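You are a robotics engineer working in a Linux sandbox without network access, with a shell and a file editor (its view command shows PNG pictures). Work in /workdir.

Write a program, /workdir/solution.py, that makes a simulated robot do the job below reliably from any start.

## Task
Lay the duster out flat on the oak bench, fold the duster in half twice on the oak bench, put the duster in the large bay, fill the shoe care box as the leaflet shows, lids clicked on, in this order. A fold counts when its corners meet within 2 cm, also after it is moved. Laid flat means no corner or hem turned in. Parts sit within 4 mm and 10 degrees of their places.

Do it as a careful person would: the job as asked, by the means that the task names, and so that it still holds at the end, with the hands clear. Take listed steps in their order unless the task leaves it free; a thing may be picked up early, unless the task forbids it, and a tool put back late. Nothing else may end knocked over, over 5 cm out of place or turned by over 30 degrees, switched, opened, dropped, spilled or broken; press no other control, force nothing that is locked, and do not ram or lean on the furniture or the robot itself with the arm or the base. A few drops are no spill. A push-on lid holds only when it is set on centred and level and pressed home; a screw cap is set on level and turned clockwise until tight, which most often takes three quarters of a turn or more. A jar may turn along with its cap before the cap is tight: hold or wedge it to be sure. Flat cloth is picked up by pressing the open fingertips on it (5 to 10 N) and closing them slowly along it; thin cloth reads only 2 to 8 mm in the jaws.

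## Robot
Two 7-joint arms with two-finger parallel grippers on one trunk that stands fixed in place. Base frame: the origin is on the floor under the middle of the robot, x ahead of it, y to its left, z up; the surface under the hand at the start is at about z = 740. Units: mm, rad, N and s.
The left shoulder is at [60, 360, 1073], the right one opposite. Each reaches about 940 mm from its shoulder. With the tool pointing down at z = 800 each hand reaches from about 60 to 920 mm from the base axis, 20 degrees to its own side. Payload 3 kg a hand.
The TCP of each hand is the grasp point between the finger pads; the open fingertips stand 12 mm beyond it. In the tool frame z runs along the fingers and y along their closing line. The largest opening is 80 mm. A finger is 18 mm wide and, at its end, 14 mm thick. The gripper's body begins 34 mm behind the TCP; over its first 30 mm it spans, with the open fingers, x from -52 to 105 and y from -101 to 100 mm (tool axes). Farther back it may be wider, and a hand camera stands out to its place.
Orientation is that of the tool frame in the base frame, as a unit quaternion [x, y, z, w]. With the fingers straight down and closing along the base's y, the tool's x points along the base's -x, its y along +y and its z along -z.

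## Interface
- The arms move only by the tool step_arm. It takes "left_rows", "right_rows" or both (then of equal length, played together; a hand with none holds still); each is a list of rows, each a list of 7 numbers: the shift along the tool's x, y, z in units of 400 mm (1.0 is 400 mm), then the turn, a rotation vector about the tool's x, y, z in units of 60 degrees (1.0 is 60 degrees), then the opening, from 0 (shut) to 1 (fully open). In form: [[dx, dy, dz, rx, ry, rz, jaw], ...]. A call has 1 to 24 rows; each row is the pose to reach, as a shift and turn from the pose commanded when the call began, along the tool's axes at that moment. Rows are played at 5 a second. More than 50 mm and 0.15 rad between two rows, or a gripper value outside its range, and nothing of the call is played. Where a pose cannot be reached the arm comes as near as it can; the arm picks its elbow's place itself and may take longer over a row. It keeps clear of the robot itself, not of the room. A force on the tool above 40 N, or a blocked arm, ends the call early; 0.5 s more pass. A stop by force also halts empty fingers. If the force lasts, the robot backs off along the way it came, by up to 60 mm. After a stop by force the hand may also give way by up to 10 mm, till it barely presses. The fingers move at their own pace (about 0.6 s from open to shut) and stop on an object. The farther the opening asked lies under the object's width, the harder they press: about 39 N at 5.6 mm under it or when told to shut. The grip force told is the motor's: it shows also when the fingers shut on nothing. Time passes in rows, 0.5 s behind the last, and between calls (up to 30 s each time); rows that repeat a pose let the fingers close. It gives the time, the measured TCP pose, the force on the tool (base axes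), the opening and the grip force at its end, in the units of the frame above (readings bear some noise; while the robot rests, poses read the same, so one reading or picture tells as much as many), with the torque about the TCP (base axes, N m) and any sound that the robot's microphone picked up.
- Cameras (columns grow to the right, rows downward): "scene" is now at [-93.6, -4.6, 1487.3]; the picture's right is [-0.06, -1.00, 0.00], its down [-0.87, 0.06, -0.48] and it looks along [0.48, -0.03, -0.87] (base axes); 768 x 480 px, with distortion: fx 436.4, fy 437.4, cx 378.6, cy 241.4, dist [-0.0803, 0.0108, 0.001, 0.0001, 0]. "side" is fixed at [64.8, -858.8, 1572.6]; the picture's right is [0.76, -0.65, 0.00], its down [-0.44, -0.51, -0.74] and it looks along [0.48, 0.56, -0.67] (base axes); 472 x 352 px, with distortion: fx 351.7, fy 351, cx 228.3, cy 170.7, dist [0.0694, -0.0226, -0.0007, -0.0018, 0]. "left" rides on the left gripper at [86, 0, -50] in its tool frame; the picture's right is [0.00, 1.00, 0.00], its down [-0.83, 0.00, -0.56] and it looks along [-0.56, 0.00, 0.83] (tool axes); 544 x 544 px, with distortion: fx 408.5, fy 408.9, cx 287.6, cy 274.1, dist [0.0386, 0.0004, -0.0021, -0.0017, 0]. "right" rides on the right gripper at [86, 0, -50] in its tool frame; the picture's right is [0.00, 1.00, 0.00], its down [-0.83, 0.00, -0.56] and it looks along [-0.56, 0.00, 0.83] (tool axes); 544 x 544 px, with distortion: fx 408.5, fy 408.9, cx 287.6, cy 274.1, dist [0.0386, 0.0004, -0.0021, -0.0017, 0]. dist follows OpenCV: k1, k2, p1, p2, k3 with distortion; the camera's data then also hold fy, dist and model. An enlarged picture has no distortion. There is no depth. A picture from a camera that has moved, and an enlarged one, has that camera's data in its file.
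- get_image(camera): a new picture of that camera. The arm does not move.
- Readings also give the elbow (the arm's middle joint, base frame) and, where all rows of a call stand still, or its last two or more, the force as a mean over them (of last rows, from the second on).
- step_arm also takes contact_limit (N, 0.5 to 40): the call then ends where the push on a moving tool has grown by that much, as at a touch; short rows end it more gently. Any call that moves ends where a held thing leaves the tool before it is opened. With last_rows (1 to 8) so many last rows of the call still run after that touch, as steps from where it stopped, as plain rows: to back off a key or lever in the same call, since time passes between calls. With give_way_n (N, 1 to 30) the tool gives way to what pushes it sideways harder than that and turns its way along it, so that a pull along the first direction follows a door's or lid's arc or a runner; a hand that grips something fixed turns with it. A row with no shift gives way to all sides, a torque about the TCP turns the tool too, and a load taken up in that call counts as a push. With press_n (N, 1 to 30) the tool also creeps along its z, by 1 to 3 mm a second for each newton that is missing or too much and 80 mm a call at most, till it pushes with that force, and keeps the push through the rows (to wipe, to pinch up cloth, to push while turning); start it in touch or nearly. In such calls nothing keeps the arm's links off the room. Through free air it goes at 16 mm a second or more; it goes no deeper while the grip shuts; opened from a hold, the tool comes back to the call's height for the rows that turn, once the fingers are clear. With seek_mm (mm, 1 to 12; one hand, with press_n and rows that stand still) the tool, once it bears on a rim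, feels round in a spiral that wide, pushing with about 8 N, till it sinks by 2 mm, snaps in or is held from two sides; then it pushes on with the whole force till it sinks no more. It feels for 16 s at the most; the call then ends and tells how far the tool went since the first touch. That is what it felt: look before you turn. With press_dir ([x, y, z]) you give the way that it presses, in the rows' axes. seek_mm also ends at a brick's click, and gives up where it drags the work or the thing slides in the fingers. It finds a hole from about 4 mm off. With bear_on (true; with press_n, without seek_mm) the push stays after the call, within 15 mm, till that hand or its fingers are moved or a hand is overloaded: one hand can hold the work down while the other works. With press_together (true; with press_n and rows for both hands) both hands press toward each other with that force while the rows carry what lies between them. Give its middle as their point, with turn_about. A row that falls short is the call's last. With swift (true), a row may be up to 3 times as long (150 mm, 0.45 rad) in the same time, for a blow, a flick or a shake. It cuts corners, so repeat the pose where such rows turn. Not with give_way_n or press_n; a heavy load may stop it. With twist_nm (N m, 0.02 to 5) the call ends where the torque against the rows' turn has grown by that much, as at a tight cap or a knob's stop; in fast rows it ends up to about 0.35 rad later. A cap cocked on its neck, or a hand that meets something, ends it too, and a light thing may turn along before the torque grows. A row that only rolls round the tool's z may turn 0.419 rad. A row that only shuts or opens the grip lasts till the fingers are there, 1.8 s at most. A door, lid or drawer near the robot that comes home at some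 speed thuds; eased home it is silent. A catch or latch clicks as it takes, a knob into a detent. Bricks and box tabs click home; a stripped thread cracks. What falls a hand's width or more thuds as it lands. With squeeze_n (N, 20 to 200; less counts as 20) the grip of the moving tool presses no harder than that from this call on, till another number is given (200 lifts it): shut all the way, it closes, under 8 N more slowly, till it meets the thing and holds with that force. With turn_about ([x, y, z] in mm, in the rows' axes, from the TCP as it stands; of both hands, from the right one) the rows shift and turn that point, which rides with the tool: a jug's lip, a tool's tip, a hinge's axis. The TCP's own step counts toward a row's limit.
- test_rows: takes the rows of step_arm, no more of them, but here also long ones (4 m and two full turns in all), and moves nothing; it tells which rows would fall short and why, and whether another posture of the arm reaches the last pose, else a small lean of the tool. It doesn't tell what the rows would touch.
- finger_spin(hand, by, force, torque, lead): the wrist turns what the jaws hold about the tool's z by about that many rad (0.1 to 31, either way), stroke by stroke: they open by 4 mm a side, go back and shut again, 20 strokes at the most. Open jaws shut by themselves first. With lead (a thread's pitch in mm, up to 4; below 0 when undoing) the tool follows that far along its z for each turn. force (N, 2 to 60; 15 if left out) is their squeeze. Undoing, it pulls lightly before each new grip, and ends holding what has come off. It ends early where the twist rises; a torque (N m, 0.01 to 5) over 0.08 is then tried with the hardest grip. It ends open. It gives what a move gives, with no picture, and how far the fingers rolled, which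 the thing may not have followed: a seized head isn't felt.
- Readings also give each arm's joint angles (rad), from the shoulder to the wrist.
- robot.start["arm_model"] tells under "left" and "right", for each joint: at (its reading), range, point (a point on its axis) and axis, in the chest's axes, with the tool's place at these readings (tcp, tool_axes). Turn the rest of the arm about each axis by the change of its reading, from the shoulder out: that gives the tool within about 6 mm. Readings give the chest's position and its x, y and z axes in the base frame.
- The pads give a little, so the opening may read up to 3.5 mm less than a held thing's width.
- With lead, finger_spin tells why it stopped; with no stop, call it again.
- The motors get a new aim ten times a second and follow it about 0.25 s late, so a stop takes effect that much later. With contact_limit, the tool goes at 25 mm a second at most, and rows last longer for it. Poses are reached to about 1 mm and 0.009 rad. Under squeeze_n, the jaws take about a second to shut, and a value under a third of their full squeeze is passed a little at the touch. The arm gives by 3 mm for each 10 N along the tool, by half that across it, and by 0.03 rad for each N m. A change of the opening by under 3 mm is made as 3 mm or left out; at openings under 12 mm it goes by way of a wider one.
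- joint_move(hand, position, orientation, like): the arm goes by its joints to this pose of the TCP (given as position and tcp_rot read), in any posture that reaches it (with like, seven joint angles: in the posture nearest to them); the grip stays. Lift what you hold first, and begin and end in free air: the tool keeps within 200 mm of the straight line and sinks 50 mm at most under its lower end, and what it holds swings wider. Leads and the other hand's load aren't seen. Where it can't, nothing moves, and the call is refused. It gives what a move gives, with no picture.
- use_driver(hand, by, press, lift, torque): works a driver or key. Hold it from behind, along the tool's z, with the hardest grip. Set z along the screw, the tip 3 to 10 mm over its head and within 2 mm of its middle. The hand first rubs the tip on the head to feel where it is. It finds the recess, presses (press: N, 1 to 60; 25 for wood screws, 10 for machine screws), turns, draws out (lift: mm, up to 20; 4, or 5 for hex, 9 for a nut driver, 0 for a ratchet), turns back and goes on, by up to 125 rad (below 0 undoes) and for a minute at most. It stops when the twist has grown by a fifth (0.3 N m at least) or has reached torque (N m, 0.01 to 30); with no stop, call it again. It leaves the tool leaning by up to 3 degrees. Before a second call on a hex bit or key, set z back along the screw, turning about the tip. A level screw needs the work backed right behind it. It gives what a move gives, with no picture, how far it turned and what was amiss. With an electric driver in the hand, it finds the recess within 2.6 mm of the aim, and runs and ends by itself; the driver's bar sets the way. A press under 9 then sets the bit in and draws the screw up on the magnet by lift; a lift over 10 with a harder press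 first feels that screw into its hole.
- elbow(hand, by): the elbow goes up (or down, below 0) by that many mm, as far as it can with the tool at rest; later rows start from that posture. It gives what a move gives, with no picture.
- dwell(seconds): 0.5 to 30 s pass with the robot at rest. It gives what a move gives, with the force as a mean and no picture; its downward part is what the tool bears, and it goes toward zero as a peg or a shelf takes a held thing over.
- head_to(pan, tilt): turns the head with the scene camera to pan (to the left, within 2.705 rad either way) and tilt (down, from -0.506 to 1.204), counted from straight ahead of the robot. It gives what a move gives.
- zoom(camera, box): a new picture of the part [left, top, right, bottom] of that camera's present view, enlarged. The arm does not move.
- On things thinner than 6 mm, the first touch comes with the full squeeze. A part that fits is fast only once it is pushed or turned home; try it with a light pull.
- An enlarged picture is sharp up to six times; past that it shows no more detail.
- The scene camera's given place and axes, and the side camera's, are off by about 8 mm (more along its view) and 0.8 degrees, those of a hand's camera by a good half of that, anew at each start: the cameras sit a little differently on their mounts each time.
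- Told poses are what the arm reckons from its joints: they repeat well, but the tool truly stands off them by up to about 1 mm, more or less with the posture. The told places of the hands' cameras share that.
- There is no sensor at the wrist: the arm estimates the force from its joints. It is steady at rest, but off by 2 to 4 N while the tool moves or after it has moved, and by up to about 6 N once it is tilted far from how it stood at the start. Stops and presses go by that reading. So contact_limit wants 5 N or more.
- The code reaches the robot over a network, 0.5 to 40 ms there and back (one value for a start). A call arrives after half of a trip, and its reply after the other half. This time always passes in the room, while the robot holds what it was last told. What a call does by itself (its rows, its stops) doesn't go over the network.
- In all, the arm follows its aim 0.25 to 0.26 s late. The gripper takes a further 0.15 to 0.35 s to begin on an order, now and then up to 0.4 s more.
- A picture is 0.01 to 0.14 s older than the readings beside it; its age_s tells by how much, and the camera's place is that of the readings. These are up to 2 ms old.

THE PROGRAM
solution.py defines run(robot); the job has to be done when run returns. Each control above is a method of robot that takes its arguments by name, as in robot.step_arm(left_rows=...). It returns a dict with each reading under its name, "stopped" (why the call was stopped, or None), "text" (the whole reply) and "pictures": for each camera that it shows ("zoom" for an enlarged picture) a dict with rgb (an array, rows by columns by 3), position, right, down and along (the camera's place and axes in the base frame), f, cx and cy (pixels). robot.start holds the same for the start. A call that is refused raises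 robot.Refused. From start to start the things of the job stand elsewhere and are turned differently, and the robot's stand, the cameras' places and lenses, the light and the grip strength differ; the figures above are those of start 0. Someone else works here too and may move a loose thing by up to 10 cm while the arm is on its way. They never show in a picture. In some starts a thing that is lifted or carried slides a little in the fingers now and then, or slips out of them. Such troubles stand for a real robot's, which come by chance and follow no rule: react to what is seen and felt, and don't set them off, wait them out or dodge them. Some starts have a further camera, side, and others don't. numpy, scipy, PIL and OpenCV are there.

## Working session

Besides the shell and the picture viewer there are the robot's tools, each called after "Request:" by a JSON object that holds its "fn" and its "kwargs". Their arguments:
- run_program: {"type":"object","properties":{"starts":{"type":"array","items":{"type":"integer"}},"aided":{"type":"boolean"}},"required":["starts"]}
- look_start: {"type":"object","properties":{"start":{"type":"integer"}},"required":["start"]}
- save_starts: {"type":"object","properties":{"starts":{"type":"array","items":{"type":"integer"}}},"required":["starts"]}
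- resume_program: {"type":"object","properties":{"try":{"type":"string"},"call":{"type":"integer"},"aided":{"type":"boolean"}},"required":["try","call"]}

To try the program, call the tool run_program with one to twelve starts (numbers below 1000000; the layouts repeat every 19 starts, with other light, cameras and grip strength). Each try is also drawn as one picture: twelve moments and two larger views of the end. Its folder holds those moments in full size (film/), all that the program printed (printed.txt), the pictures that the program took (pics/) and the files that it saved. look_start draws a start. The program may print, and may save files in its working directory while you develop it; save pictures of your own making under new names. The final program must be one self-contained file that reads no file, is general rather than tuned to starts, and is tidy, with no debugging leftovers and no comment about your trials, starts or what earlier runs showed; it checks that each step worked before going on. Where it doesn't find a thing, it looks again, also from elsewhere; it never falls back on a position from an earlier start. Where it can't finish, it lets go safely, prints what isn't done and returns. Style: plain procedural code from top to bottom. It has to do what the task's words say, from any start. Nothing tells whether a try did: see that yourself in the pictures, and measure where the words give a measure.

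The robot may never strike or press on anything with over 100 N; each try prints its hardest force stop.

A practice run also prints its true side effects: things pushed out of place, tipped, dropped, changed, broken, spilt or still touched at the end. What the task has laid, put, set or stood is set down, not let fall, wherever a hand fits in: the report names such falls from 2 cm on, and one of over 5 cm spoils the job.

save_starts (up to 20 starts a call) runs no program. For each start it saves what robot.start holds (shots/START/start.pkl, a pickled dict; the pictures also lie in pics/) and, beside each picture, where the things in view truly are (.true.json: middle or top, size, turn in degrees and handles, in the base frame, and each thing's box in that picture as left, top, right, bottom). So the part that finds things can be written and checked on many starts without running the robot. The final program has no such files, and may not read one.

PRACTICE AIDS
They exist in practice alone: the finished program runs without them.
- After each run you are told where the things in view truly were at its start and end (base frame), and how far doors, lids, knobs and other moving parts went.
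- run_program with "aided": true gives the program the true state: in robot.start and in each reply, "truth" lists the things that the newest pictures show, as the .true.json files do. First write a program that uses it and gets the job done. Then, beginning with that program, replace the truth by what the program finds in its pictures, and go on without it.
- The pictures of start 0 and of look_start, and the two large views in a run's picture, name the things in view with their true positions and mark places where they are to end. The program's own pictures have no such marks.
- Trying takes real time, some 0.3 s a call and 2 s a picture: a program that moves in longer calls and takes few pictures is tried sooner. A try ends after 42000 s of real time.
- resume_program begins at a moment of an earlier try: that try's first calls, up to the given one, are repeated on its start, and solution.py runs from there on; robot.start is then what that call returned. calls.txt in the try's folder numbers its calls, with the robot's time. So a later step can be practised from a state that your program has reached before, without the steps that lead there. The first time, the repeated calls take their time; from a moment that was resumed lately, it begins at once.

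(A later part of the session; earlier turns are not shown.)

```bash
cd /workdir && cat src/d_work.py
```

```text
# ---------------------------------------------------------------- handling the duster

def has_cloth(hand):
    return now.jaw[hand] == 0 and opening(hand) > 0.6


def carry(ways, step=45.0):
    """A move with cloth in the hands."""
    go(ways, step)
    if any(not has_cloth(hand) or np.linalg.norm(position(hand) - way[-1][0]) > 15 for hand, way in ways.items()):
        raise Stuck('the duster slipped or caught')


def rolled(turn, way, degrees):
    """The rotation with the finger on the side of a bearing lowered."""
    return Rot.from_rotvec(np.radians(degrees) * unit(way + 90)) * turn


def drawn_back(p, turn):
    """The rotation, tipped so that the wrist stays clear of the trunk."""
    return Rot.from_rotvec([0, np.arcsin(np.clip((380 - p[0]) / 210, 0, 0.65)), 0]) * turn


def touch_down(grips, jaw, height):
    travel({hand: [(at(p, BENCH + 60), leaned(hand, p, turn), jaw)] for hand, (p, turn) in grips.items()})
    go({hand: [(at(p, BENCH + height), None, None)] for hand, (p, _) in grips.items()}, step=25)
    if any(position(hand)[2] > BENCH + height + 12 for hand in grips):
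        raise Stuck('something is in the way of the fingers')


def let_fall(hands, jaw, lift=100):
    """Opens the fingers on the bench and draws back."""
    play({hand: [(position(hand) - lift * t * now.turn[hand].apply(UP), now.turn[hand], jaw) for t in (0, 0, 0.2, 0.6, 1)]
          for hand in hands})


def leave_cloth():
    """Lowers what the hands still hold of the duster onto the bench and lets go."""
    for hand in filter(has_cloth, HANDS):
        p = position(hand)
        move(hand, [max(p[0], now.edge + 200), p[1], p[2]], now.turn[hand], step=25)
        move(hand, at(position(hand), BENCH + 30), facing(heading_of(hand)), step=25)
    let_fall(HANDS, 40)


def pinched(hands, least=0.6):
    """Whether all these hands have cloth of a thickness; if not, they let go again."""
    if any(now.reading[hand + '_gripper_force'] < 25 for hand in hands):
        stay(hands, 2, 0, squeeze_n=60)
    note('pinched', [(hand, position(hand), opening(hand)) for hand in hands])
    if all(least < opening(hand) < 14 for hand in hands):
        if rise(hands, 4) or all(map(has_cloth, hands)) and rise(hands, 4):
            return True
    let_fall(hands, 40)
    return False


def pinch(grips, jaw=40, height=16, press=7):
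    """Presses the open fingertips on the cloth and closes them along it."""
    touch_down(grips, jaw, height)
    play({hand: [(position(hand), now.turn[hand], wide) for wide in [jaw] * (height - 13) + [0]] for hand in grips},
         press_n=press, squeeze_n=60)
    return pinched(list(grips))


def work_place():
    """The middle of the far hem of a duster that is spread between the box and the tray."""
    right, left = placed(BOX_RIM[:, :3], now.box)[:, 1].max() + 165, now.tray[:, 1].min() - 170
    x = min(now.edge + 305, max(660, now.edge + 285), now.leaflet[0] - 100)
    return np.array([x, min(max(40, right), left), BENCH])


def raised_tip(hand, first, tip):
    """A tip of the outline in a first picture, found again by a hand's camera and placed at its true height."""
    pic = picture(hand)
    note_keep(hand[0], pic)
    rims = [outline(pic, tip.at, 110), outline(pic, tip.at, 110, strict=True, glare=30)]
    best, least = tip, 12.0
    for other in [other for rim in rims if rim is not None for other in tips(rim)]:
        slopes = [(view['at'] - t.at) / (view['at'][2] - t.at[2]) for view, t in ((first, tip), (pic, other))]
        gap, closing = other.at - tip.at, slopes[0] - slopes[1]
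        height = np.clip(gap @ closing / (closing @ closing + 0.02), 0, 25)
        miss = np.linalg.norm(gap - height * closing)
        if miss < least and abs(wrap(other.inward - tip.inward)) < 40:
            other.at = other.at + height * slopes[1]
            other.inward += wrap(tip.inward - other.inward) / 2
            best, least = other, miss
    note_corner('tip %s %s' % (_fmt([least, best.inward, *best.hems]), _fmt([tip.flaw, tip.inward])), best.at)
    return best


def take_corner(hand, way, across):
    """Pinches the corner that sticks out farthest along a bearing: across its first hem, or else by its point."""
    for deeper in (0, 0, 2, 3):
        pic, rim = look_at_duster()
        found = [tip for tip in tips(rim) if floor_at(tip.at) == 0 and (tip.at - now.leaflet)[0] < -30]
        found = [tip for tip in found if tip.flaw < 6] or found
        if not found:
            break
        tip = max(found, key=lambda tip: tip.at @ unit(way) - 5 * tip.flaw)
        turn = leaned(hand, tip.at, facing(tip.inward + (-45 if across else 90)))
        travel({hand: [(at(tip.at, BENCH + 160), turn, 40)]})
        travel({hand: [(at(tip.at, BENCH + 105), None, None)]})
        tip = raised_tip(hand, pic, tip)
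        if across:
            heading = tip.hems[0] - 8
            if pinch({hand: (tip.at + 14 * unit(heading) + (11 + deeper) * unit(heading + 90), facing(heading))}):
                return
        elif pinch({hand: (tip.at + (11 + deeper) * unit(tip.inward), facing(tip.inward + 90))}):
            return
        park(hand)
    raise Stuck('no corner of the duster could be picked up')


def lay_out(headings):
    """Hangs the duster from two corners, pulls their hem taut and draws it over the bench's edge onto the bench."""
    far, y, _ = work_place()

    def held_at(x, half, z):
        return {hand: (p, drawn_back(p, facing(headings[hand])), None)
                for hand in HANDS for p in [np.array([x, y + SIDE[hand] * half, BENCH + z])]}

    x = now.edge + 130
    carry(together({hand: (position(hand) + 120 * UP, None, None) for hand in HANDS},
                   held_at(x, 92, 355), held_at(x, 107, 355)), 38)
    go(together(held_at(x, 146, 355)), step=10, contact_limit=7)
    half = apart(position('left'), position('right')) / 2 - 3
    note('span', 2 * half + 6)
    way = [(now.edge - 25, 355), (now.edge - 25, 245), (now.edge + 30, 160), (now.edge + 110, 90), (far - 60, 55), (far, 22)]
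    carry(together(*(held_at(x, half, z) for x, z in way)), 32)
    let_fall(HANDS, 36)
    now.duster = np.array([far - 135, y, BENCH])


def smooth_corner(hand, way):
    """Presses down the ridge that a hand has left beneath it in a hem which faces along a bearing."""
    p, out = at(position(hand), BENCH), unit(way)
    go({hand: [(p + 11 * out + z * UP, None, 0) for z in (50, 30)]})
    go({hand: [(p + 5 * out + 24 * UP, None, None), (p + out + 14 * UP, None, None)]}, step=4)
    stay([hand], 3, press_n=6)
    move(hand, p + 110 * UP, jaw=60)


def spread_duster():
    """Lays the duster out flat and gives its outline."""
    for _ in range(4):
        try:
            take_corner('left', -45, across=False)
            p = position('left')
            aside = [p[0] + 30, min(p[1] + 155, now.tray[:, 1].min() + 20), BENCH + 110]
            carry({'left': [(p + 70 * UP, None, None), (np.array(aside), facing(-70), None)]}, 35)
            note('aside', aside[1] - p[1])
            take_corner('right', -105, across=True)
            lay_out({'left': 68, 'right': 65})
            smooth_corner('right', -25)
        except Stuck as trouble:
            note('trouble', trouble)
            leave_cloth()
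        park(*HANDS)
        flat = folded_as(DUSTER, DUSTER, 2)
        if flat is not None:
            return flat
    raise Stuck('the duster does not lie flat')


def stroke_out(hand, other, p, way):
    """Strokes the curl that a grip at p has left in the hem flat toward a bearing, while the other hand pins both layers."""
    ahead, inward = unit(way), way - 90 * SIDE[hand]
    pin = p + 152 * unit(inward) - 55 * ahead
    ways = {other: [(at(position(other), BENCH + 65), None, None), (at(pin, BENCH + 65), facing(inward + 180, 10), 60)]}
    if apart(position(hand), p) > 60:
        ways[hand] = [(at(position(hand), BENCH + 65), None, None), (at(p - 2 * ahead, BENCH + 65), facing(inward), 36)]
    travel(ways)
    go({one: [(at(way[-1][0], BENCH + 19), None, None)] for one, way in ways.items()}, step=25)
    stay([other], 4, press_n=8, bear_on=True)
    note('pin', other, position(other)[2], force(other)[2])
    if has_cloth(hand):
        stay([hand], 2, 36)
    move(hand, at(p + 54 * ahead - 3 * unit(inward), BENCH + 18), step=10)
    stay([hand], 4, press_n=7)


def take_near_hem(flat):
    """Pinches the two near corners across their hem; gives the outline as it was and the bearing of the far hem."""
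    for deeper in (0, 1, 2):
        near_right, _, _, near_left = flat.corners
        way = bearing(near_left - near_right) - 90
        corners, inward = {'left': near_left, 'right': near_right}, {hand: way - 90 * SIDE[hand] for hand in HANDS}
        turns = {hand: facing(inward[hand], -(10 + 7 * deeper) * (apart(p, SHOULDER[hand]) < 300)) for hand, p in corners.items()}
        try:
            travel({hand: [(at(p + 25 * unit(way), BENCH + 140), turns[hand], 40)] for hand, p in corners.items()})
            corners = {hand: corner_seen(hand, p, (way, inward[hand])) for hand, p in corners.items()}
            if all(p is not None for p in corners.values()) and pinch(
                    {hand: (p + (12 + deeper) * unit(way) + 15 * unit(inward[hand]), turns[hand]) for hand, p in corners.items()}):
                return flat, way
        except Stuck as trouble:
            note('trouble', trouble)
            rise(HANDS, 60)
        park(*HANDS)
        flat = folded_as(DUSTER, DUSTER, 4) or flat
    raise Stuck("the duster's hem could not be picked up")


def fold_forward(flat):
    """Folds the near half onto the far one and gives the strip's outline."""
    flat, way = take_near_hem(flat)
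    start, ahead = {hand: position(hand) for hand in HANDS}, unit(way)
    half = apart(*start.values()) / 2 + 1.5

    def arc(corners, shares):
        middle, across = (corners['left'] + corners['right']) / 2, bearing(corners['left'] - corners['right']) + 1
        ends = {hand: middle + (SIDE[hand] * half + 2) * unit(across) - 28 * unit(across - 90) for hand in HANDS}
        return {hand: [(at(start[hand] * (1 - t) + end * t, BENCH + 15 + 6 * t + 105 * abs(np.sin(np.pi * t)) ** 0.9),
                        facing(way - 90 * SIDE[hand]) if t > 0.3 else None, None) for t in shares] for hand, end in ends.items()}

    # The pinch has drawn the whole duster nearer, so its far corners are looked at again on the way.
    corners = {'left': flat.corners[2] - 17 * ahead, 'right': flat.corners[1] - 17 * ahead}
    carry(arc(corners, np.arange(1, 14) / 16))
    seen = {hand: corner_seen(hand, p, (way + 180, way - 90 * SIDE[hand]), 3, 35) for hand, p in corners.items()}
    shifts = {hand: p - corners[hand] for hand, p in seen.items() if p is not None and apart(p, corners[hand]) < 25}
    note('guess', shifts)
    carry(arc({hand: p + shifts.get(hand, sum(shifts.values())) for hand, p in corners.items()}, np.arange(14, 17) / 16))

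    # The left hand keeps the top layer in place until the right one pins it.
    grips = {hand: position(hand) for hand in HANDS}
    stay(['right'], 3, 36)
    note_fold('open', 'left', grips['left']); note_fold('open', 'right', grips['right'])
    stroke_out('left', 'right', grips['left'], way)
    stroke_out('right', 'left', grips['right'], way)
    park(*HANDS)
    now.duster = now.duster + 55 * ahead
    strip = folded_as(DUSTER / 2 - 2, DUSTER, 5)
    if strip is None:
        raise Stuck('the first fold is not even')
    return strip


def slide_duster(shape, goal, heading, turn):
    """Slides and turns the folded duster on the bench under the right hand's fingertips."""
    travel({'right': [(at(shape.middle, BENCH + 110), facing(heading), 80)]})
    move('right', at(shape.middle, BENCH + 23), step=30)
    stay(['right'], 5, press_n=7)
    note('slide from', position('right')[2], force('right')[2], turn)
    p, rows = position('right'), min(20, int(max(abs(turn) / 6, apart(shape.middle, goal) / 18)) + 2)
    play({'right': [(p + at(goal - shape.middle, 0) * t, facing(heading + turn * min(1, t / 0.85)), 80)
                    for t in np.linspace(0, 1, rows + 1)]}, press_n=7)
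    rise(['right'], 70)
    park('right')
    now.duster = goal


def turn_strip(strip):
    """Turns the strip so that it points away from the robot, with its fold on the left, where both hands have room."""
    off, heading, goal = strip.yaw + 90, 175, work_place() - [125, 0, 0]
    for _ in range(4):
        slide_duster(strip, goal, heading, -off)
        strip = folded_as(DUSTER, DUSTER / 2 - 2, 5)
        if strip is None:
            raise Stuck('the first fold has come apart')
        off, heading, goal[1] = strip.yaw, strip.yaw + 90, max(goal[1], -75)
        if abs(off) < 8 and abs(strip.middle[0] - goal[0]) < 40 and abs(strip.middle[1] - goal[1]) < 15 + 25 * (goal[1] > -50):
            break
    return strip


def fold_middle(strip):
    """Lifts the strip by its middle, so that its halves hang together, and draws them over the bench's edge onto it."""
    note('M', 'true-est', (np.mean(true_things('duster')[0]['own_corners'], 0) - strip.middle)[0])
    way, width, v = strip.yaw, strip.sides[1::2].mean(), variant() % 2
    half, pitch = 52.5, 10
    middle = strip.middle + (width / 2 - 19.5 - half) * unit(way - 90)
    touch_down({hand: (middle + half * unit(way + 90 * SIDE[hand]), facing(way - 90 * SIDE[hand], pitch)) for hand in HANDS}, 80, 19)

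    # The fingers raise a tall pleat while they press, and shut on it only when they are off the bench.
    stay(HANDS, 6, press_n=8)
    note('pressing', [(position(hand)[2], force(hand)[2]) for hand in HANDS])
    play({hand: [(position(hand), now.turn[hand], jaw) for jaw in (80, 13)] for hand in HANDS}, press_n=8, squeeze_n=60)
    go({hand: [(at(position(hand), BENCH + 28), None, max(13, opening(hand)))] for hand in HANDS})
    stay(HANDS, 2, 0, squeeze_n=60)
    if not pinched(HANDS):
        raise Stuck("the duster's middle could not be picked up")
    half = apart(position('left'), position('right')) / 2
    x, y, _ = (position('left') + position('right')) / 2

    def held_at(x, y, z, way=0.0, hands=HANDS):
        return {hand: (p, drawn_back(p, facing(way - 90 * SIDE[hand], pitch)), None)
                for hand in hands for p in [at([x, y, 0] + half * unit(way + 90 * SIDE[hand]), BENCH + z)]}

    lane = max(y, -75)
    carry(together(held_at(x, y, 90, way), held_at(x, y, 175, way), held_at(now.edge - 28, lane, 175)), 25)
    note_hand('right', 'hang'); note([opening(hand) for hand in HANDS])
    way = ((-28, 95), (0, 78), (60, 65), (140, 45), (170, 21))
    carry(together(*(held_at(now.edge + x, lane, z) for x, z in way)), 18)
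    note_spread('right', 'landed')
    stay(HANDS, 2, 15)
    go({hand: [(position(hand) + [0, half + 4, 0], None, None)] for hand in HANDS}, step=14)
    stay(['right'], 2, 0, squeeze_n=60)
    note('regrip', opening('right'))
    go({'left': [(position('left') + [0, 60, 80], None, 80)]})
    park('left')
    note_spread('right', 'regripped')
    if has_cloth('right'):
        go({'right': [(np.array([now.edge + x, lane + half + 4, BENCH + z]), rolled(facing(90, pitch), 0, 16 * v * lean), None)
                      for x, z, lean in ((178, 50, 0), (205, 80, 0.3), (235, 72, 0.7), (265, 48, 1), (290, 24 + 2 * v, 1))]}, 18)
        note_spread('right', 'landed2')
    now.duster = at(position('right') - [50, 0, 0], BENCH)
    let_fall(['right'], 30)
    park('right')
    return packet_seen(180)


def fold_twice(flat):
    """Folds the flat duster in four and gives its outline; after a mishap it is laid out flat again."""
    for _ in range(1):
        try:
            return fold_middle(turn_strip(fold_forward(flat)))
        except Stuck as trouble:
            note('trouble', trouble)
            leave_cloth()
            park(*HANDS)
            flat = spread_duster()
    return fold_middle(turn_strip(fold_forward(flat)))


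def packet_seen(yaw):
    packet = folded_as(DUSTER / 2, DUSTER / 2 + 2, 8, yaw)
    if packet is None:
        raise Stuck('the duster does not lie folded in four')
    return packet


def beside_bay(packet, distance):
    """Slides the folded duster to a distance from the bay's middle, its fold toward it; gives its outline there."""
    for _ in range(4):
        bay, yaw = placed(BAY, now.box)[0], now.box[3] + 90
        way = next((way for way in yaw + np.arange(20) if (bay + distance * unit(way))[0] + 76 * np.abs(unit(way)).sum()
                    < now.leaflet[0] - 12), yaw + 20)
        if apart(packet.middle, bay + distance * unit(way)) < 14 and abs(way - packet.yaw) < 7:
            break
        slide_duster(packet, bay + distance * unit(way), 25 - (way - packet.yaw) / 2, way - packet.yaw)
        packet = packet_seen(way)
    return packet


def take_by_fold(packet):
    """Pinches the crest of the second fold: the inner finger stays on the cloth while the outer one comes to it."""
    crest, way = (packet.corners[0] + packet.corners[3]) / 2, packet.yaw
    for inner, deeper in ((20, None), (None, 0), (None, 3), (None, 6)):
        travel({'right': [(at(crest, BENCH + 120), facing(way - 90), 30)]})
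        pic = picture('right')
        note_keep('r', pic)
        rim = outline(pic, crest, 110, 8, strict=True)
        line = None if rim is None else hem(rim, crest, way + 90, -45, 45, 30)
        if line is None:
            break
        note('spine', crossing(line, (crest, unit(way))) - crest, bearing(line[1]) - way - 90)
        crest = crossing(line, (crest, unit(way)))
        turn = rolled(facing(way - 90), way + 180, 3.5)
        if inner:
            steps = np.linspace(inner + 8, 13, 4)
            touch_down({'right': (crest + (inner - steps[0] / 2) * unit(way), turn)}, steps[0], 18.5)
            p = position('right')
            note('on crest', p[2], force('right')[2])
            rows = [(p + (steps[0] - shift) / 2 * unit(way), now.turn['right'], jaw)
                    for shift, jaw in zip(np.repeat(steps, 2)[1:], np.repeat(steps, 2)[2:])]
            play({'right': rows + [(p + (steps[0] - 6) / 2 * unit(way), now.turn['right'], 13)]}, squeeze_n=60)
        else:
            touch_down({'right': (crest + (8 + deeper) * unit(way), turn)}, 30 + 2 * deeper, 20 - deeper * 0.7)
        stay(['right'], 2, 0, squeeze_n=60)
        if pinched(['right'], 0.6):
            note_hand('right', 'crest')
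            return True
    park('right')
    return False


def draw_into_bay(packet):
    """Draws the folded duster, held by its fold, over the wall of the large bay and lays it inside."""
    def over_bay(y, z, share):
        way = now.box[3] + 90 + share * (packet.yaw - now.box[3] - 90)
        return at(placed(BAY, now.box)[0] + y * unit(way), BENCH + z), facing(way - 90), None

    go({'right': [(at(position('right') - 10 * unit(packet.yaw), BENCH + 50), facing(packet.yaw - 90), None),
                  over_bay(105, 75, 1)]}, 22)
    if has_cloth('right') and place_seen(picture('right'), now.box) is None:
        now.box = max((now.box, 0.3), spot_box(close_up(now.box, 260), now.box, 220), key=lambda found: found[1])[0]
        note('box moved', now.box)
    if has_cloth('right'):
        go({'right': [over_bay(*point) for point in ((50, 75, 1), (5, 57, 0.7), (-46, 41, 0.3), (-66, 29, 0))]}, 22)
    note('drawn', opening('right'), from_box(position('right')) - BAY)
    let_fall(['right'], 30)
    park('right')


def stow_duster(packet):
    """Puts the folded duster in the large bay."""
    for _ in range(4):
        packet = beside_bay(packet, 222)
        if take_by_fold(packet):
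            draw_into_bay(packet)
            _dev.yaw = now.box[3] + 90
            find_box()
            if duster_in_bay():
                return
        packet = packet_seen(packet.yaw)
    raise Stuck('the duster does not go into the bay')
```

```bash
cd /workdir && cat src/a_core.py src/b_see.py src/f_run.py
```

```text
"""Folds the duster, lays it in the shoe care box and fills the box as its leaflet shows.

Lengths are in mm in the robot's base frame, angles in degrees. A thing's pose is (x, y, z, yaw).
A hand's heading is the way it faces: its camera is behind, and its fingers close across that way.
"""
from types import SimpleNamespace

import cv2
import numpy as np
from scipy import ndimage
from scipy.optimize import least_squares
from scipy.spatial.transform import Rotation as Rot

BENCH = 740.0
HANDS = ('left', 'right')
SIDE = {'left': 1, 'right': -1}
SHOULDER = {'left': np.array([60.0, 360.0, 1073.0]), 'right': np.array([60.0, -360.0, 1073.0])}
DOWN = Rot.from_quat([0, 1, 0, 0])
UP = np.array([0.0, 0.0, 1.0])
COLOURS = ('black', 'brown', 'cream')

now = SimpleNamespace()  # the robot, its last readings and what has been found so far


class Stuck(Exception):
    """A step that could not be done."""


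# ---------------------------------------------------------------- geometry

def unit(degrees):
    return np.array([np.cos(np.radians(degrees)), np.sin(np.radians(degrees)), 0.0])


def bearing(v):
    return float(np.degrees(np.arctan2(v[1], v[0])))


def wrap(degrees, centre=0.0, span=360.0):
    return (degrees - centre + span / 2) % span - span / 2 + centre


def at(p, z):
    return np.array([p[0], p[1], z], float)


def apart(p, q):
    """Distance as seen from above."""
    return float(np.hypot(p[0] - q[0], p[1] - q[1]))


def facing(heading, pitch=0.0):
    """Tool pointing down; a positive pitch swings the fingers forward."""
    return Rot.from_euler('ZY', [heading, -pitch], degrees=True) * DOWN


def placed(points, poses, shift=1):
    """Points of a thing's own frame in the base frame, for one pose or many."""
    poses = np.asarray(poses, float)[..., None, :]
    c, s = np.cos(np.radians(poses[..., 3])), np.sin(np.radians(poses[..., 3]))
    x, y, z = np.atleast_2d(np.asarray(points, float)).T
    return np.stack([c * x - s * y, s * x + c * y, z + 0 * c], -1) + shift * poses[..., :3]


def grid(pose, reach, steps):
    axes = [c + np.arange(-round(r / s), round(r / s) + 1) * s for c, r, s in zip(pose, reach, steps)]
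    return np.stack(np.meshgrid(*axes, indexing='ij'), -1)


# ---------------------------------------------------------------- moving

def position(hand):
    return np.array(now.reading[hand + '_position'], float)


def rotation(hand):
    return Rot.from_quat(now.reading[hand + '_tcp_rot'])


def opening(hand):
    return now.reading[hand + '_opening']


def force(hand):
    return np.array(now.reading[hand + '_contact_force'], float)


def split(hand, turn):
    """A tool's rotation as its lean and its heading, the heading counted within the wrist's range."""
    turn = turn * DOWN.inv()
    x, y, z, w = turn.as_quat()
    heading = np.radians(wrap(np.degrees(2 * np.arctan2(z, w)), -50 * SIDE[hand]))
    return np.r_[(turn * Rot.from_rotvec(-heading * UP)).as_rotvec()[:2], heading]


def heading_of(hand):
    return float(np.degrees(split(hand, now.turn[hand])[2]))


def joined(v):
    return Rot.from_rotvec([v[0], v[1], 0]) * Rot.from_rotvec(v[2] * UP) * DOWN


def play(paths, **options):
    """Plays each hand's list of (position, rotation, opening); tells whether all of it was played."""
    for i in range(0, len(next(iter(paths.values()))), 24):
        rows = {}
        for hand, path in paths.items():
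            back = now.turn[hand].inv()
            rows[hand + '_rows'] = [
                [*(back.apply(p - position(hand)) / 400).tolist(),
                 *((back * turn).as_rotvec() / np.radians(60)).tolist(), float(np.clip(jaw / 80, 0, 1))]
                for p, turn, jaw in path[i:i + 24]]
        now.reading = now.robot.step_arm(**rows, **options)
        whole = not now.reading['stopped'] and 'out of reach' not in now.reading['text']
        for hand, path in paths.items():
            p, turn, now.jaw[hand] = path[i:i + 24][-1]
            astray = (rotation(hand).inv() * turn).magnitude() > (0.06 if 'press_n' in options else 0.02)
            now.turn[hand] = turn if whole and not astray else rotation(hand)
            if (astray or np.linalg.norm(position(hand) - p) > 6) and not options: note('  miss', hand, position(hand) - p, (rotation(hand).inv() * turn).magnitude())
        if not whole:
            return False
    return True


def go(ways, step=45.0, **options):
    """Takes hands together through waypoints (position, rotation, opening); None keeps what was before."""
    paths = {hand: [] for hand in ways}
    last = {hand: (position(hand), now.turn[hand], now.jaw[hand]) for hand in ways}
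    for stage in zip(*ways.values()):
        goal = {hand: tuple(old if new is None else new for old, new in zip(last[hand], point))
                for hand, point in zip(ways, stage)}
        begin, end = ({hand: np.r_[pose[hand][0], split(hand, pose[hand][1])] for hand in ways} for pose in (last, goal))
        rows = 1 + int(max(max(np.linalg.norm(d[:3]) / step, np.linalg.norm(d[3:]) / 0.14)
                           for d in (end[hand] - begin[hand] for hand in ways)))
        for hand in ways:
            paths[hand] += [(v[:3], joined(v[3:]), goal[hand][2]) for v in np.linspace(begin[hand], end[hand], rows + 1)[1:]]
        last = goal
    return play(paths, **options)


def together(*stages):
    """Stages, each with a waypoint for every hand, as the hands' ways."""
    return {hand: [stage[hand] for stage in stages] for hand in stages[0]}


def move(hand, p=None, turn=None, jaw=None, **options):
    return go({hand: [(p, turn, jaw)]}, **options)


def stay(hands, rows, jaw=None, **options):
    """Keeps hands where they are for some rows."""
    return play({hand: [(position(hand), now.turn[hand], now.jaw[hand] if jaw is None else jaw)] * rows
                 for hand in hands}, **options)


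def rise(hands, by, jaw=None):
    return go({hand: [(position(hand) + by * UP, None, jaw)] for hand in hands})


def untwist(hand, p=None, turn=None):
    """Takes an arm to a pose, or leaves its hand where it is, in the posture with the elbow on top."""
    p, turn = position(hand) if p is None else p, now.turn[hand] if turn is None else turn
    like = [0, 0, 0, 2.2, 0, 1, float(split(hand, turn)[2])]
    try:
        now.reading = now.robot.joint_move(hand=hand, position=np.asarray(p, float).tolist(),
                                           orientation=turn.as_quat().tolist(), like=like)
    except now.robot.Refused as refusal:
        note('refused', refusal)
        return False
    now.turn[hand] = turn if (rotation(hand).inv() * turn).magnitude() < 0.02 else rotation(hand)
    note('untwisted', hand, now.reading[hand + '_joint angles'])
    return True


def arrives(hand, p, turn, jaw):
    """Moves a hand and tells whether it has got to the pose, or nearly."""
    return move(hand, p, turn, jaw) or np.linalg.norm(position(hand) - p) < 15 and (rotation(hand).inv() * turn).magnitude() < 0.05


def travel(ways, step=45.0):
    """A move through free air that has to arrive; an arm that falls short goes on alone."""
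    if go(ways, step):
        return
    if now.reading['stopped'] and 'left the tool' not in now.reading['text']:
        raise Stuck('a hand ran into something')
    for hand, way in ways.items():
        p, turn, jaw = (next((point[i] for point in way[::-1] if point[i] is not None), None) for i in range(3))
        p, turn = position(hand) if p is None else p, now.turn[hand] if turn is None else turn
        if not arrives(hand, p, turn, jaw) and not (untwist(hand) and arrives(hand, p, turn, jaw)):
            raise Stuck('the %s hand does not get where it should' % hand)


def leaned(hand, p, turn):
    """The rotation, tipped as far as the arm needs it to reach a place far from its shoulder."""
    way = at(np.subtract(p, SHOULDER[hand]), 0)
    out = np.arcsin(np.clip((np.linalg.norm(way) - 784) / 200, 0, 0.5))
    return Rot.from_rotvec(np.cross(way, UP) / np.linalg.norm(way) * out) * turn


def park(*hands):
    """Lifts hands and draws them aside, out of the head camera's view of the bench."""
    travel({hand: [(at(position(hand), max(position(hand)[2], BENCH + 150)), None, None),
                   ([520, 380 * SIDE[hand], BENCH + 340], facing(0), None)] for hand in hands})
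    for hand in hands:
        if abs(now.reading[hand + '_joint angles'][2]) > 0.3:
            untwist(hand)


# ---------------------------------------------------------------- pictures and edge models

def aligned(pic, mount):
    """A picture with its camera's place corrected by a shift and a turn along the camera's own axes."""
    axes = np.array([pic['right'], pic['down'], pic['along']], float).T
    return dict(pic, at=pic['position'] + axes @ mount[:3], axes=axes @ Rot.from_rotvec(mount[3:]).as_matrix())


def picture(camera):
    return aligned(now.robot.get_image(camera=camera)['pictures'][camera], now.mount[camera])


def close_up(centre, radius):
    """The head camera's enlarged view of a round patch of the bench."""
    height, width = now.view['rgb'].shape[:2]
    uv = project(now.view, np.vstack([ring(radius, BENCH + z, *centre[:2])[:, :3] for z in (0, 60)]))
    size = np.array([width, height])
    half = size * min(0.5, (np.ptp(uv, axis=0) / size).max() / 2)
    middle = np.clip((uv.min(0) + uv.max(0)) / 2, half, size - half)
    reply = now.robot.zoom(camera='scene', box=np.r_[middle - half, middle + half].tolist())
    return aligned(reply['pictures']['zoom'], now.mount['scene'])


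def views(centre, radius):
    """Pictures of a patch of the bench: from the head, again with the free hands aside, then from one of them."""
    yield close_up(centre, radius)
    free = [hand for hand in HANDS if now.jaw[hand] > 0]
    park(*free)
    yield close_up(centre, 1.4 * radius)
    hand = min(free, key=lambda hand: apart(SHOULDER[hand], centre))
    way, back = bearing(centre[:3] - SHOULDER[hand]), np.clip(apart(centre, SHOULDER[hand]) - 620, 0, 210)
    travel({hand: [(at(centre[:3] - back * unit(way), BENCH + 330), facing(way, back / 7 - 25), None)]})
    pic = picture(hand)
    park(hand)
    yield pic


def project(pic, points):
    c = (np.asarray(points) - pic['at']) @ pic['axes']
    depth = np.maximum(c[..., 2], 1.0)
    x, y = np.clip(c[..., 0] / depth, -1.5, 1.5), np.clip(c[..., 1] / depth, -1.5, 1.5)
    if 'dist' in pic:
        k1, k2, p1, p2, k3 = pic['dist']
        r2 = x * x + y * y
        k = 1 + r2 * (k1 + r2 * (k2 + r2 * k3))
        x, y = x * k + 2 * p1 * x * y + p2 * (r2 + 2 * x * x), y * k + p1 * (r2 + 2 * y * y) + 2 * p2 * x * y
    return np.stack([pic['f'] * x + pic['cx'], pic.get('fy', pic['f']) * y + pic['cy']], -1)


def sample(image, uv):
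    uv = np.asarray(uv, np.float32)
    flat = uv.reshape(-1, 2)
    values = cv2.remap(image, np.pad(flat, ((0, -len(flat) % 1024), (0, 0))).reshape(-1, 1024, 2), None,
                       cv2.INTER_LINEAR)
    return values.reshape(-1, *image.shape[2:])[:len(flat)].reshape(uv.shape[:-1] + image.shape[2:])


def tones(rgb):
    """Brightness, redness and yellowness on a log scale."""
    red, green, blue = np.moveaxis(np.log(rgb.astype(np.float32) + 8), -1, 0)
    return np.stack([green, red - green, green - blue], -1)


def tones_at(pic, points):
    """The tones at points in the room, counted from those of the oak in the same picture."""
    if 'oak' not in pic:
        t = tones(pic['rgb'][::3, ::3]).reshape(-1, 3)
        oak = ((t > [4.2, 0.02, 0.08]) & (t < [5.5, 0.36, 0.42])).all(1)
        pic['oak'] = np.median(t[oak] if oak.any() else t, axis=0)
    return tones(sample(pic['rgb'], project(pic, points))) - pic['oak']


def plane(x0, x1, y0, y1, z, step):
    """Points of a level plane, in rows of equal x."""
    return np.stack(np.meshgrid(np.arange(x0, x1, step), np.arange(y0, y1, step), [z], indexing='ij'), -1)[:, :, 0]


def in_view(pic, points, margin=0):
    uv = project(pic, points)
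    return ((uv >= margin) & (uv < np.array(pic['rgb'].shape[1::-1]) - 1 - margin)).all(-1)


def pixels_per_mm(pic, p):
    return pic['f'] / np.linalg.norm(np.asarray(p)[:3] - pic['at'])


def edge_field(pic, blur):
    """Squared colour gradients of a picture: their mean over all directions, and how they vary with it."""
    blur = round(blur, 1)
    if blur not in pic:
        image = cv2.GaussianBlur(np.log(pic['rgb'].astype(np.float32) + 25), (0, 0), blur)
        gx, gy = (cv2.Sobel(image, -1, i, 1 - i, ksize=1) * blur for i in (1, 0))
        pic[blur] = np.dstack([v.mean(2) / 2 for v in (gx * gx + gy * gy, gx * gx - gy * gy, 2 * gx * gy)])
    return pic[blur]


def ring(radius, z, x=0.0, y=0.0, n=32):
    """A model's round edge: rows of a point and the edge's direction there."""
    a = np.arange(n) * 2 * np.pi / n
    return np.stack([x + radius * np.cos(a), y + radius * np.sin(a), z + 0 * a, -np.sin(a), np.cos(a), 0 * a], 1)


def stroke(p, q, n):
    """A model's straight edge."""
    p, way = np.array(p, float), np.subtract(q, p)
    return np.array([[*(p + way * (i + 0.5) / n), *(way / np.linalg.norm(way))] for i in range(n)])


def frame(x0, x1, y0, y1, z, n):
    corners = [(x0, y0, z), (x1, y0, z), (x1, y1, z), (x0, y1, z)]
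    return np.vstack([stroke(corners[i - 1], corners[i], n) for i in range(4)])


def edge_strength(pic, model, poses, blur):
    """The picture's gradient across and along the model's edges, at each point and for each pose."""
    points = placed(model[:, :3], poses)
    uv = project(pic, points)
    tu, tv = np.moveaxis(project(pic, points + placed(model[:, 3:], poses, 0)) - uv, -1, 0)
    mean, straight, slanted = np.moveaxis(sample(edge_field(pic, blur), uv), -1, 0)
    along = (straight * (tu * tu - tv * tv) + 2 * slanted * tu * tv) / (tu * tu + tv * tv + 1e-9)
    return np.sqrt(np.maximum(mean - along, 0)), np.sqrt(np.maximum(mean + along, 0))


def agreement(pic, model, poses, blur):
    """For each pose, about the share of the model's edges that the picture shows."""
    flat = np.reshape(poses, (-1, 4))
    scores = []
    for some in np.array_split(flat, len(flat) * len(model) // 100000 + 1):
        across, along = edge_strength(pic, model, some, blur)
        scores.append(((across - along) / (across + along + 0.03)).mean(-1))
    return np.concatenate(scores).reshape(np.shape(poses)[:-1])


def fit(pic, model, pose, reach):
    """The model's best pose within reach of a guess, and its agreement."""
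    k = pixels_per_mm(pic, pose)
    steps = np.array([1, 1, 1.5, 57 / np.hypot(model[:, 0], model[:, 1]).max()]) * max(1.0, 1 / k)
    poses = grid(pose, reach, steps).reshape(-1, 4)
    pose = poses[agreement(pic, model, poses, max(1.0, 0.6 * k)).argmax()]
    for _ in range(4):
        poses = grid(pose, steps * np.sign(reach), steps / 2).reshape(-1, 4)
        pose = poses[np.sqrt(edge_strength(pic, model, poses, max(1.0, 0.3 * k))[0]).mean(-1).argmax()]
        steps = steps / 2
    return pose, float(agreement(pic, model, pose, max(1.0, 0.4 * k)))


# ---------------------------------------------------------------- the job

def get_bearings():
    for pan, tilt in ((0.0, 0.9), (0.08, 0.85), (-0.08, 0.95)):
        now.mount = {camera: np.zeros(6) for camera in (*HANDS, 'scene')}
        try:
            return survey(pan, tilt)
        except Stuck as trouble:
            note('survey', trouble)
            last = trouble
    raise last


def run(robot):
    now.robot, now.reading, now.leaflet, now.stowed, now.sideways = robot, robot.start, None, [], []
    now.turn, now.jaw = {hand: rotation(hand) for hand in HANDS}, {hand: opening(hand) for hand in HANDS}
    names = [(kind, colour) for kind in ('tin', 'lid') for colour in COLOURS]
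    names += [('brush', 'brown'), ('dauber', 'cream'), ('dauber', 'black')]
    left_to_do = ['laying the duster flat', 'folding it', 'putting it in the bay'] + ['the %s %s' % name[::-1] for name in names]
    try:
        get_bearings()
        note('edge', now.edge, now.leaflet, work_place(), 'VARIANT', variant()); note_save()
        flat = spread_duster()
        left_to_do.pop(0); note_save()
        packet = fold_twice(flat)
        left_to_do.pop(0); note_save()
        stow_duster(packet)
        left_to_do.pop(0); note_save()
        for name in names:
            note('=====', name)
            fill(name)
            left_to_do.pop(0); note_save()
        left_to_do += ['the %s %s' % name[::-1] for name in out_of_place(names[3:])]
        left_to_do += [] if duster_in_bay() else ['putting the duster in the bay']
    except (Stuck, robot.Refused) as trouble:
        print('Stopped:', trouble)
    stand_clear()
    print('Not done: ' + ', '.join(left_to_do) if left_to_do else 'All done.')
```

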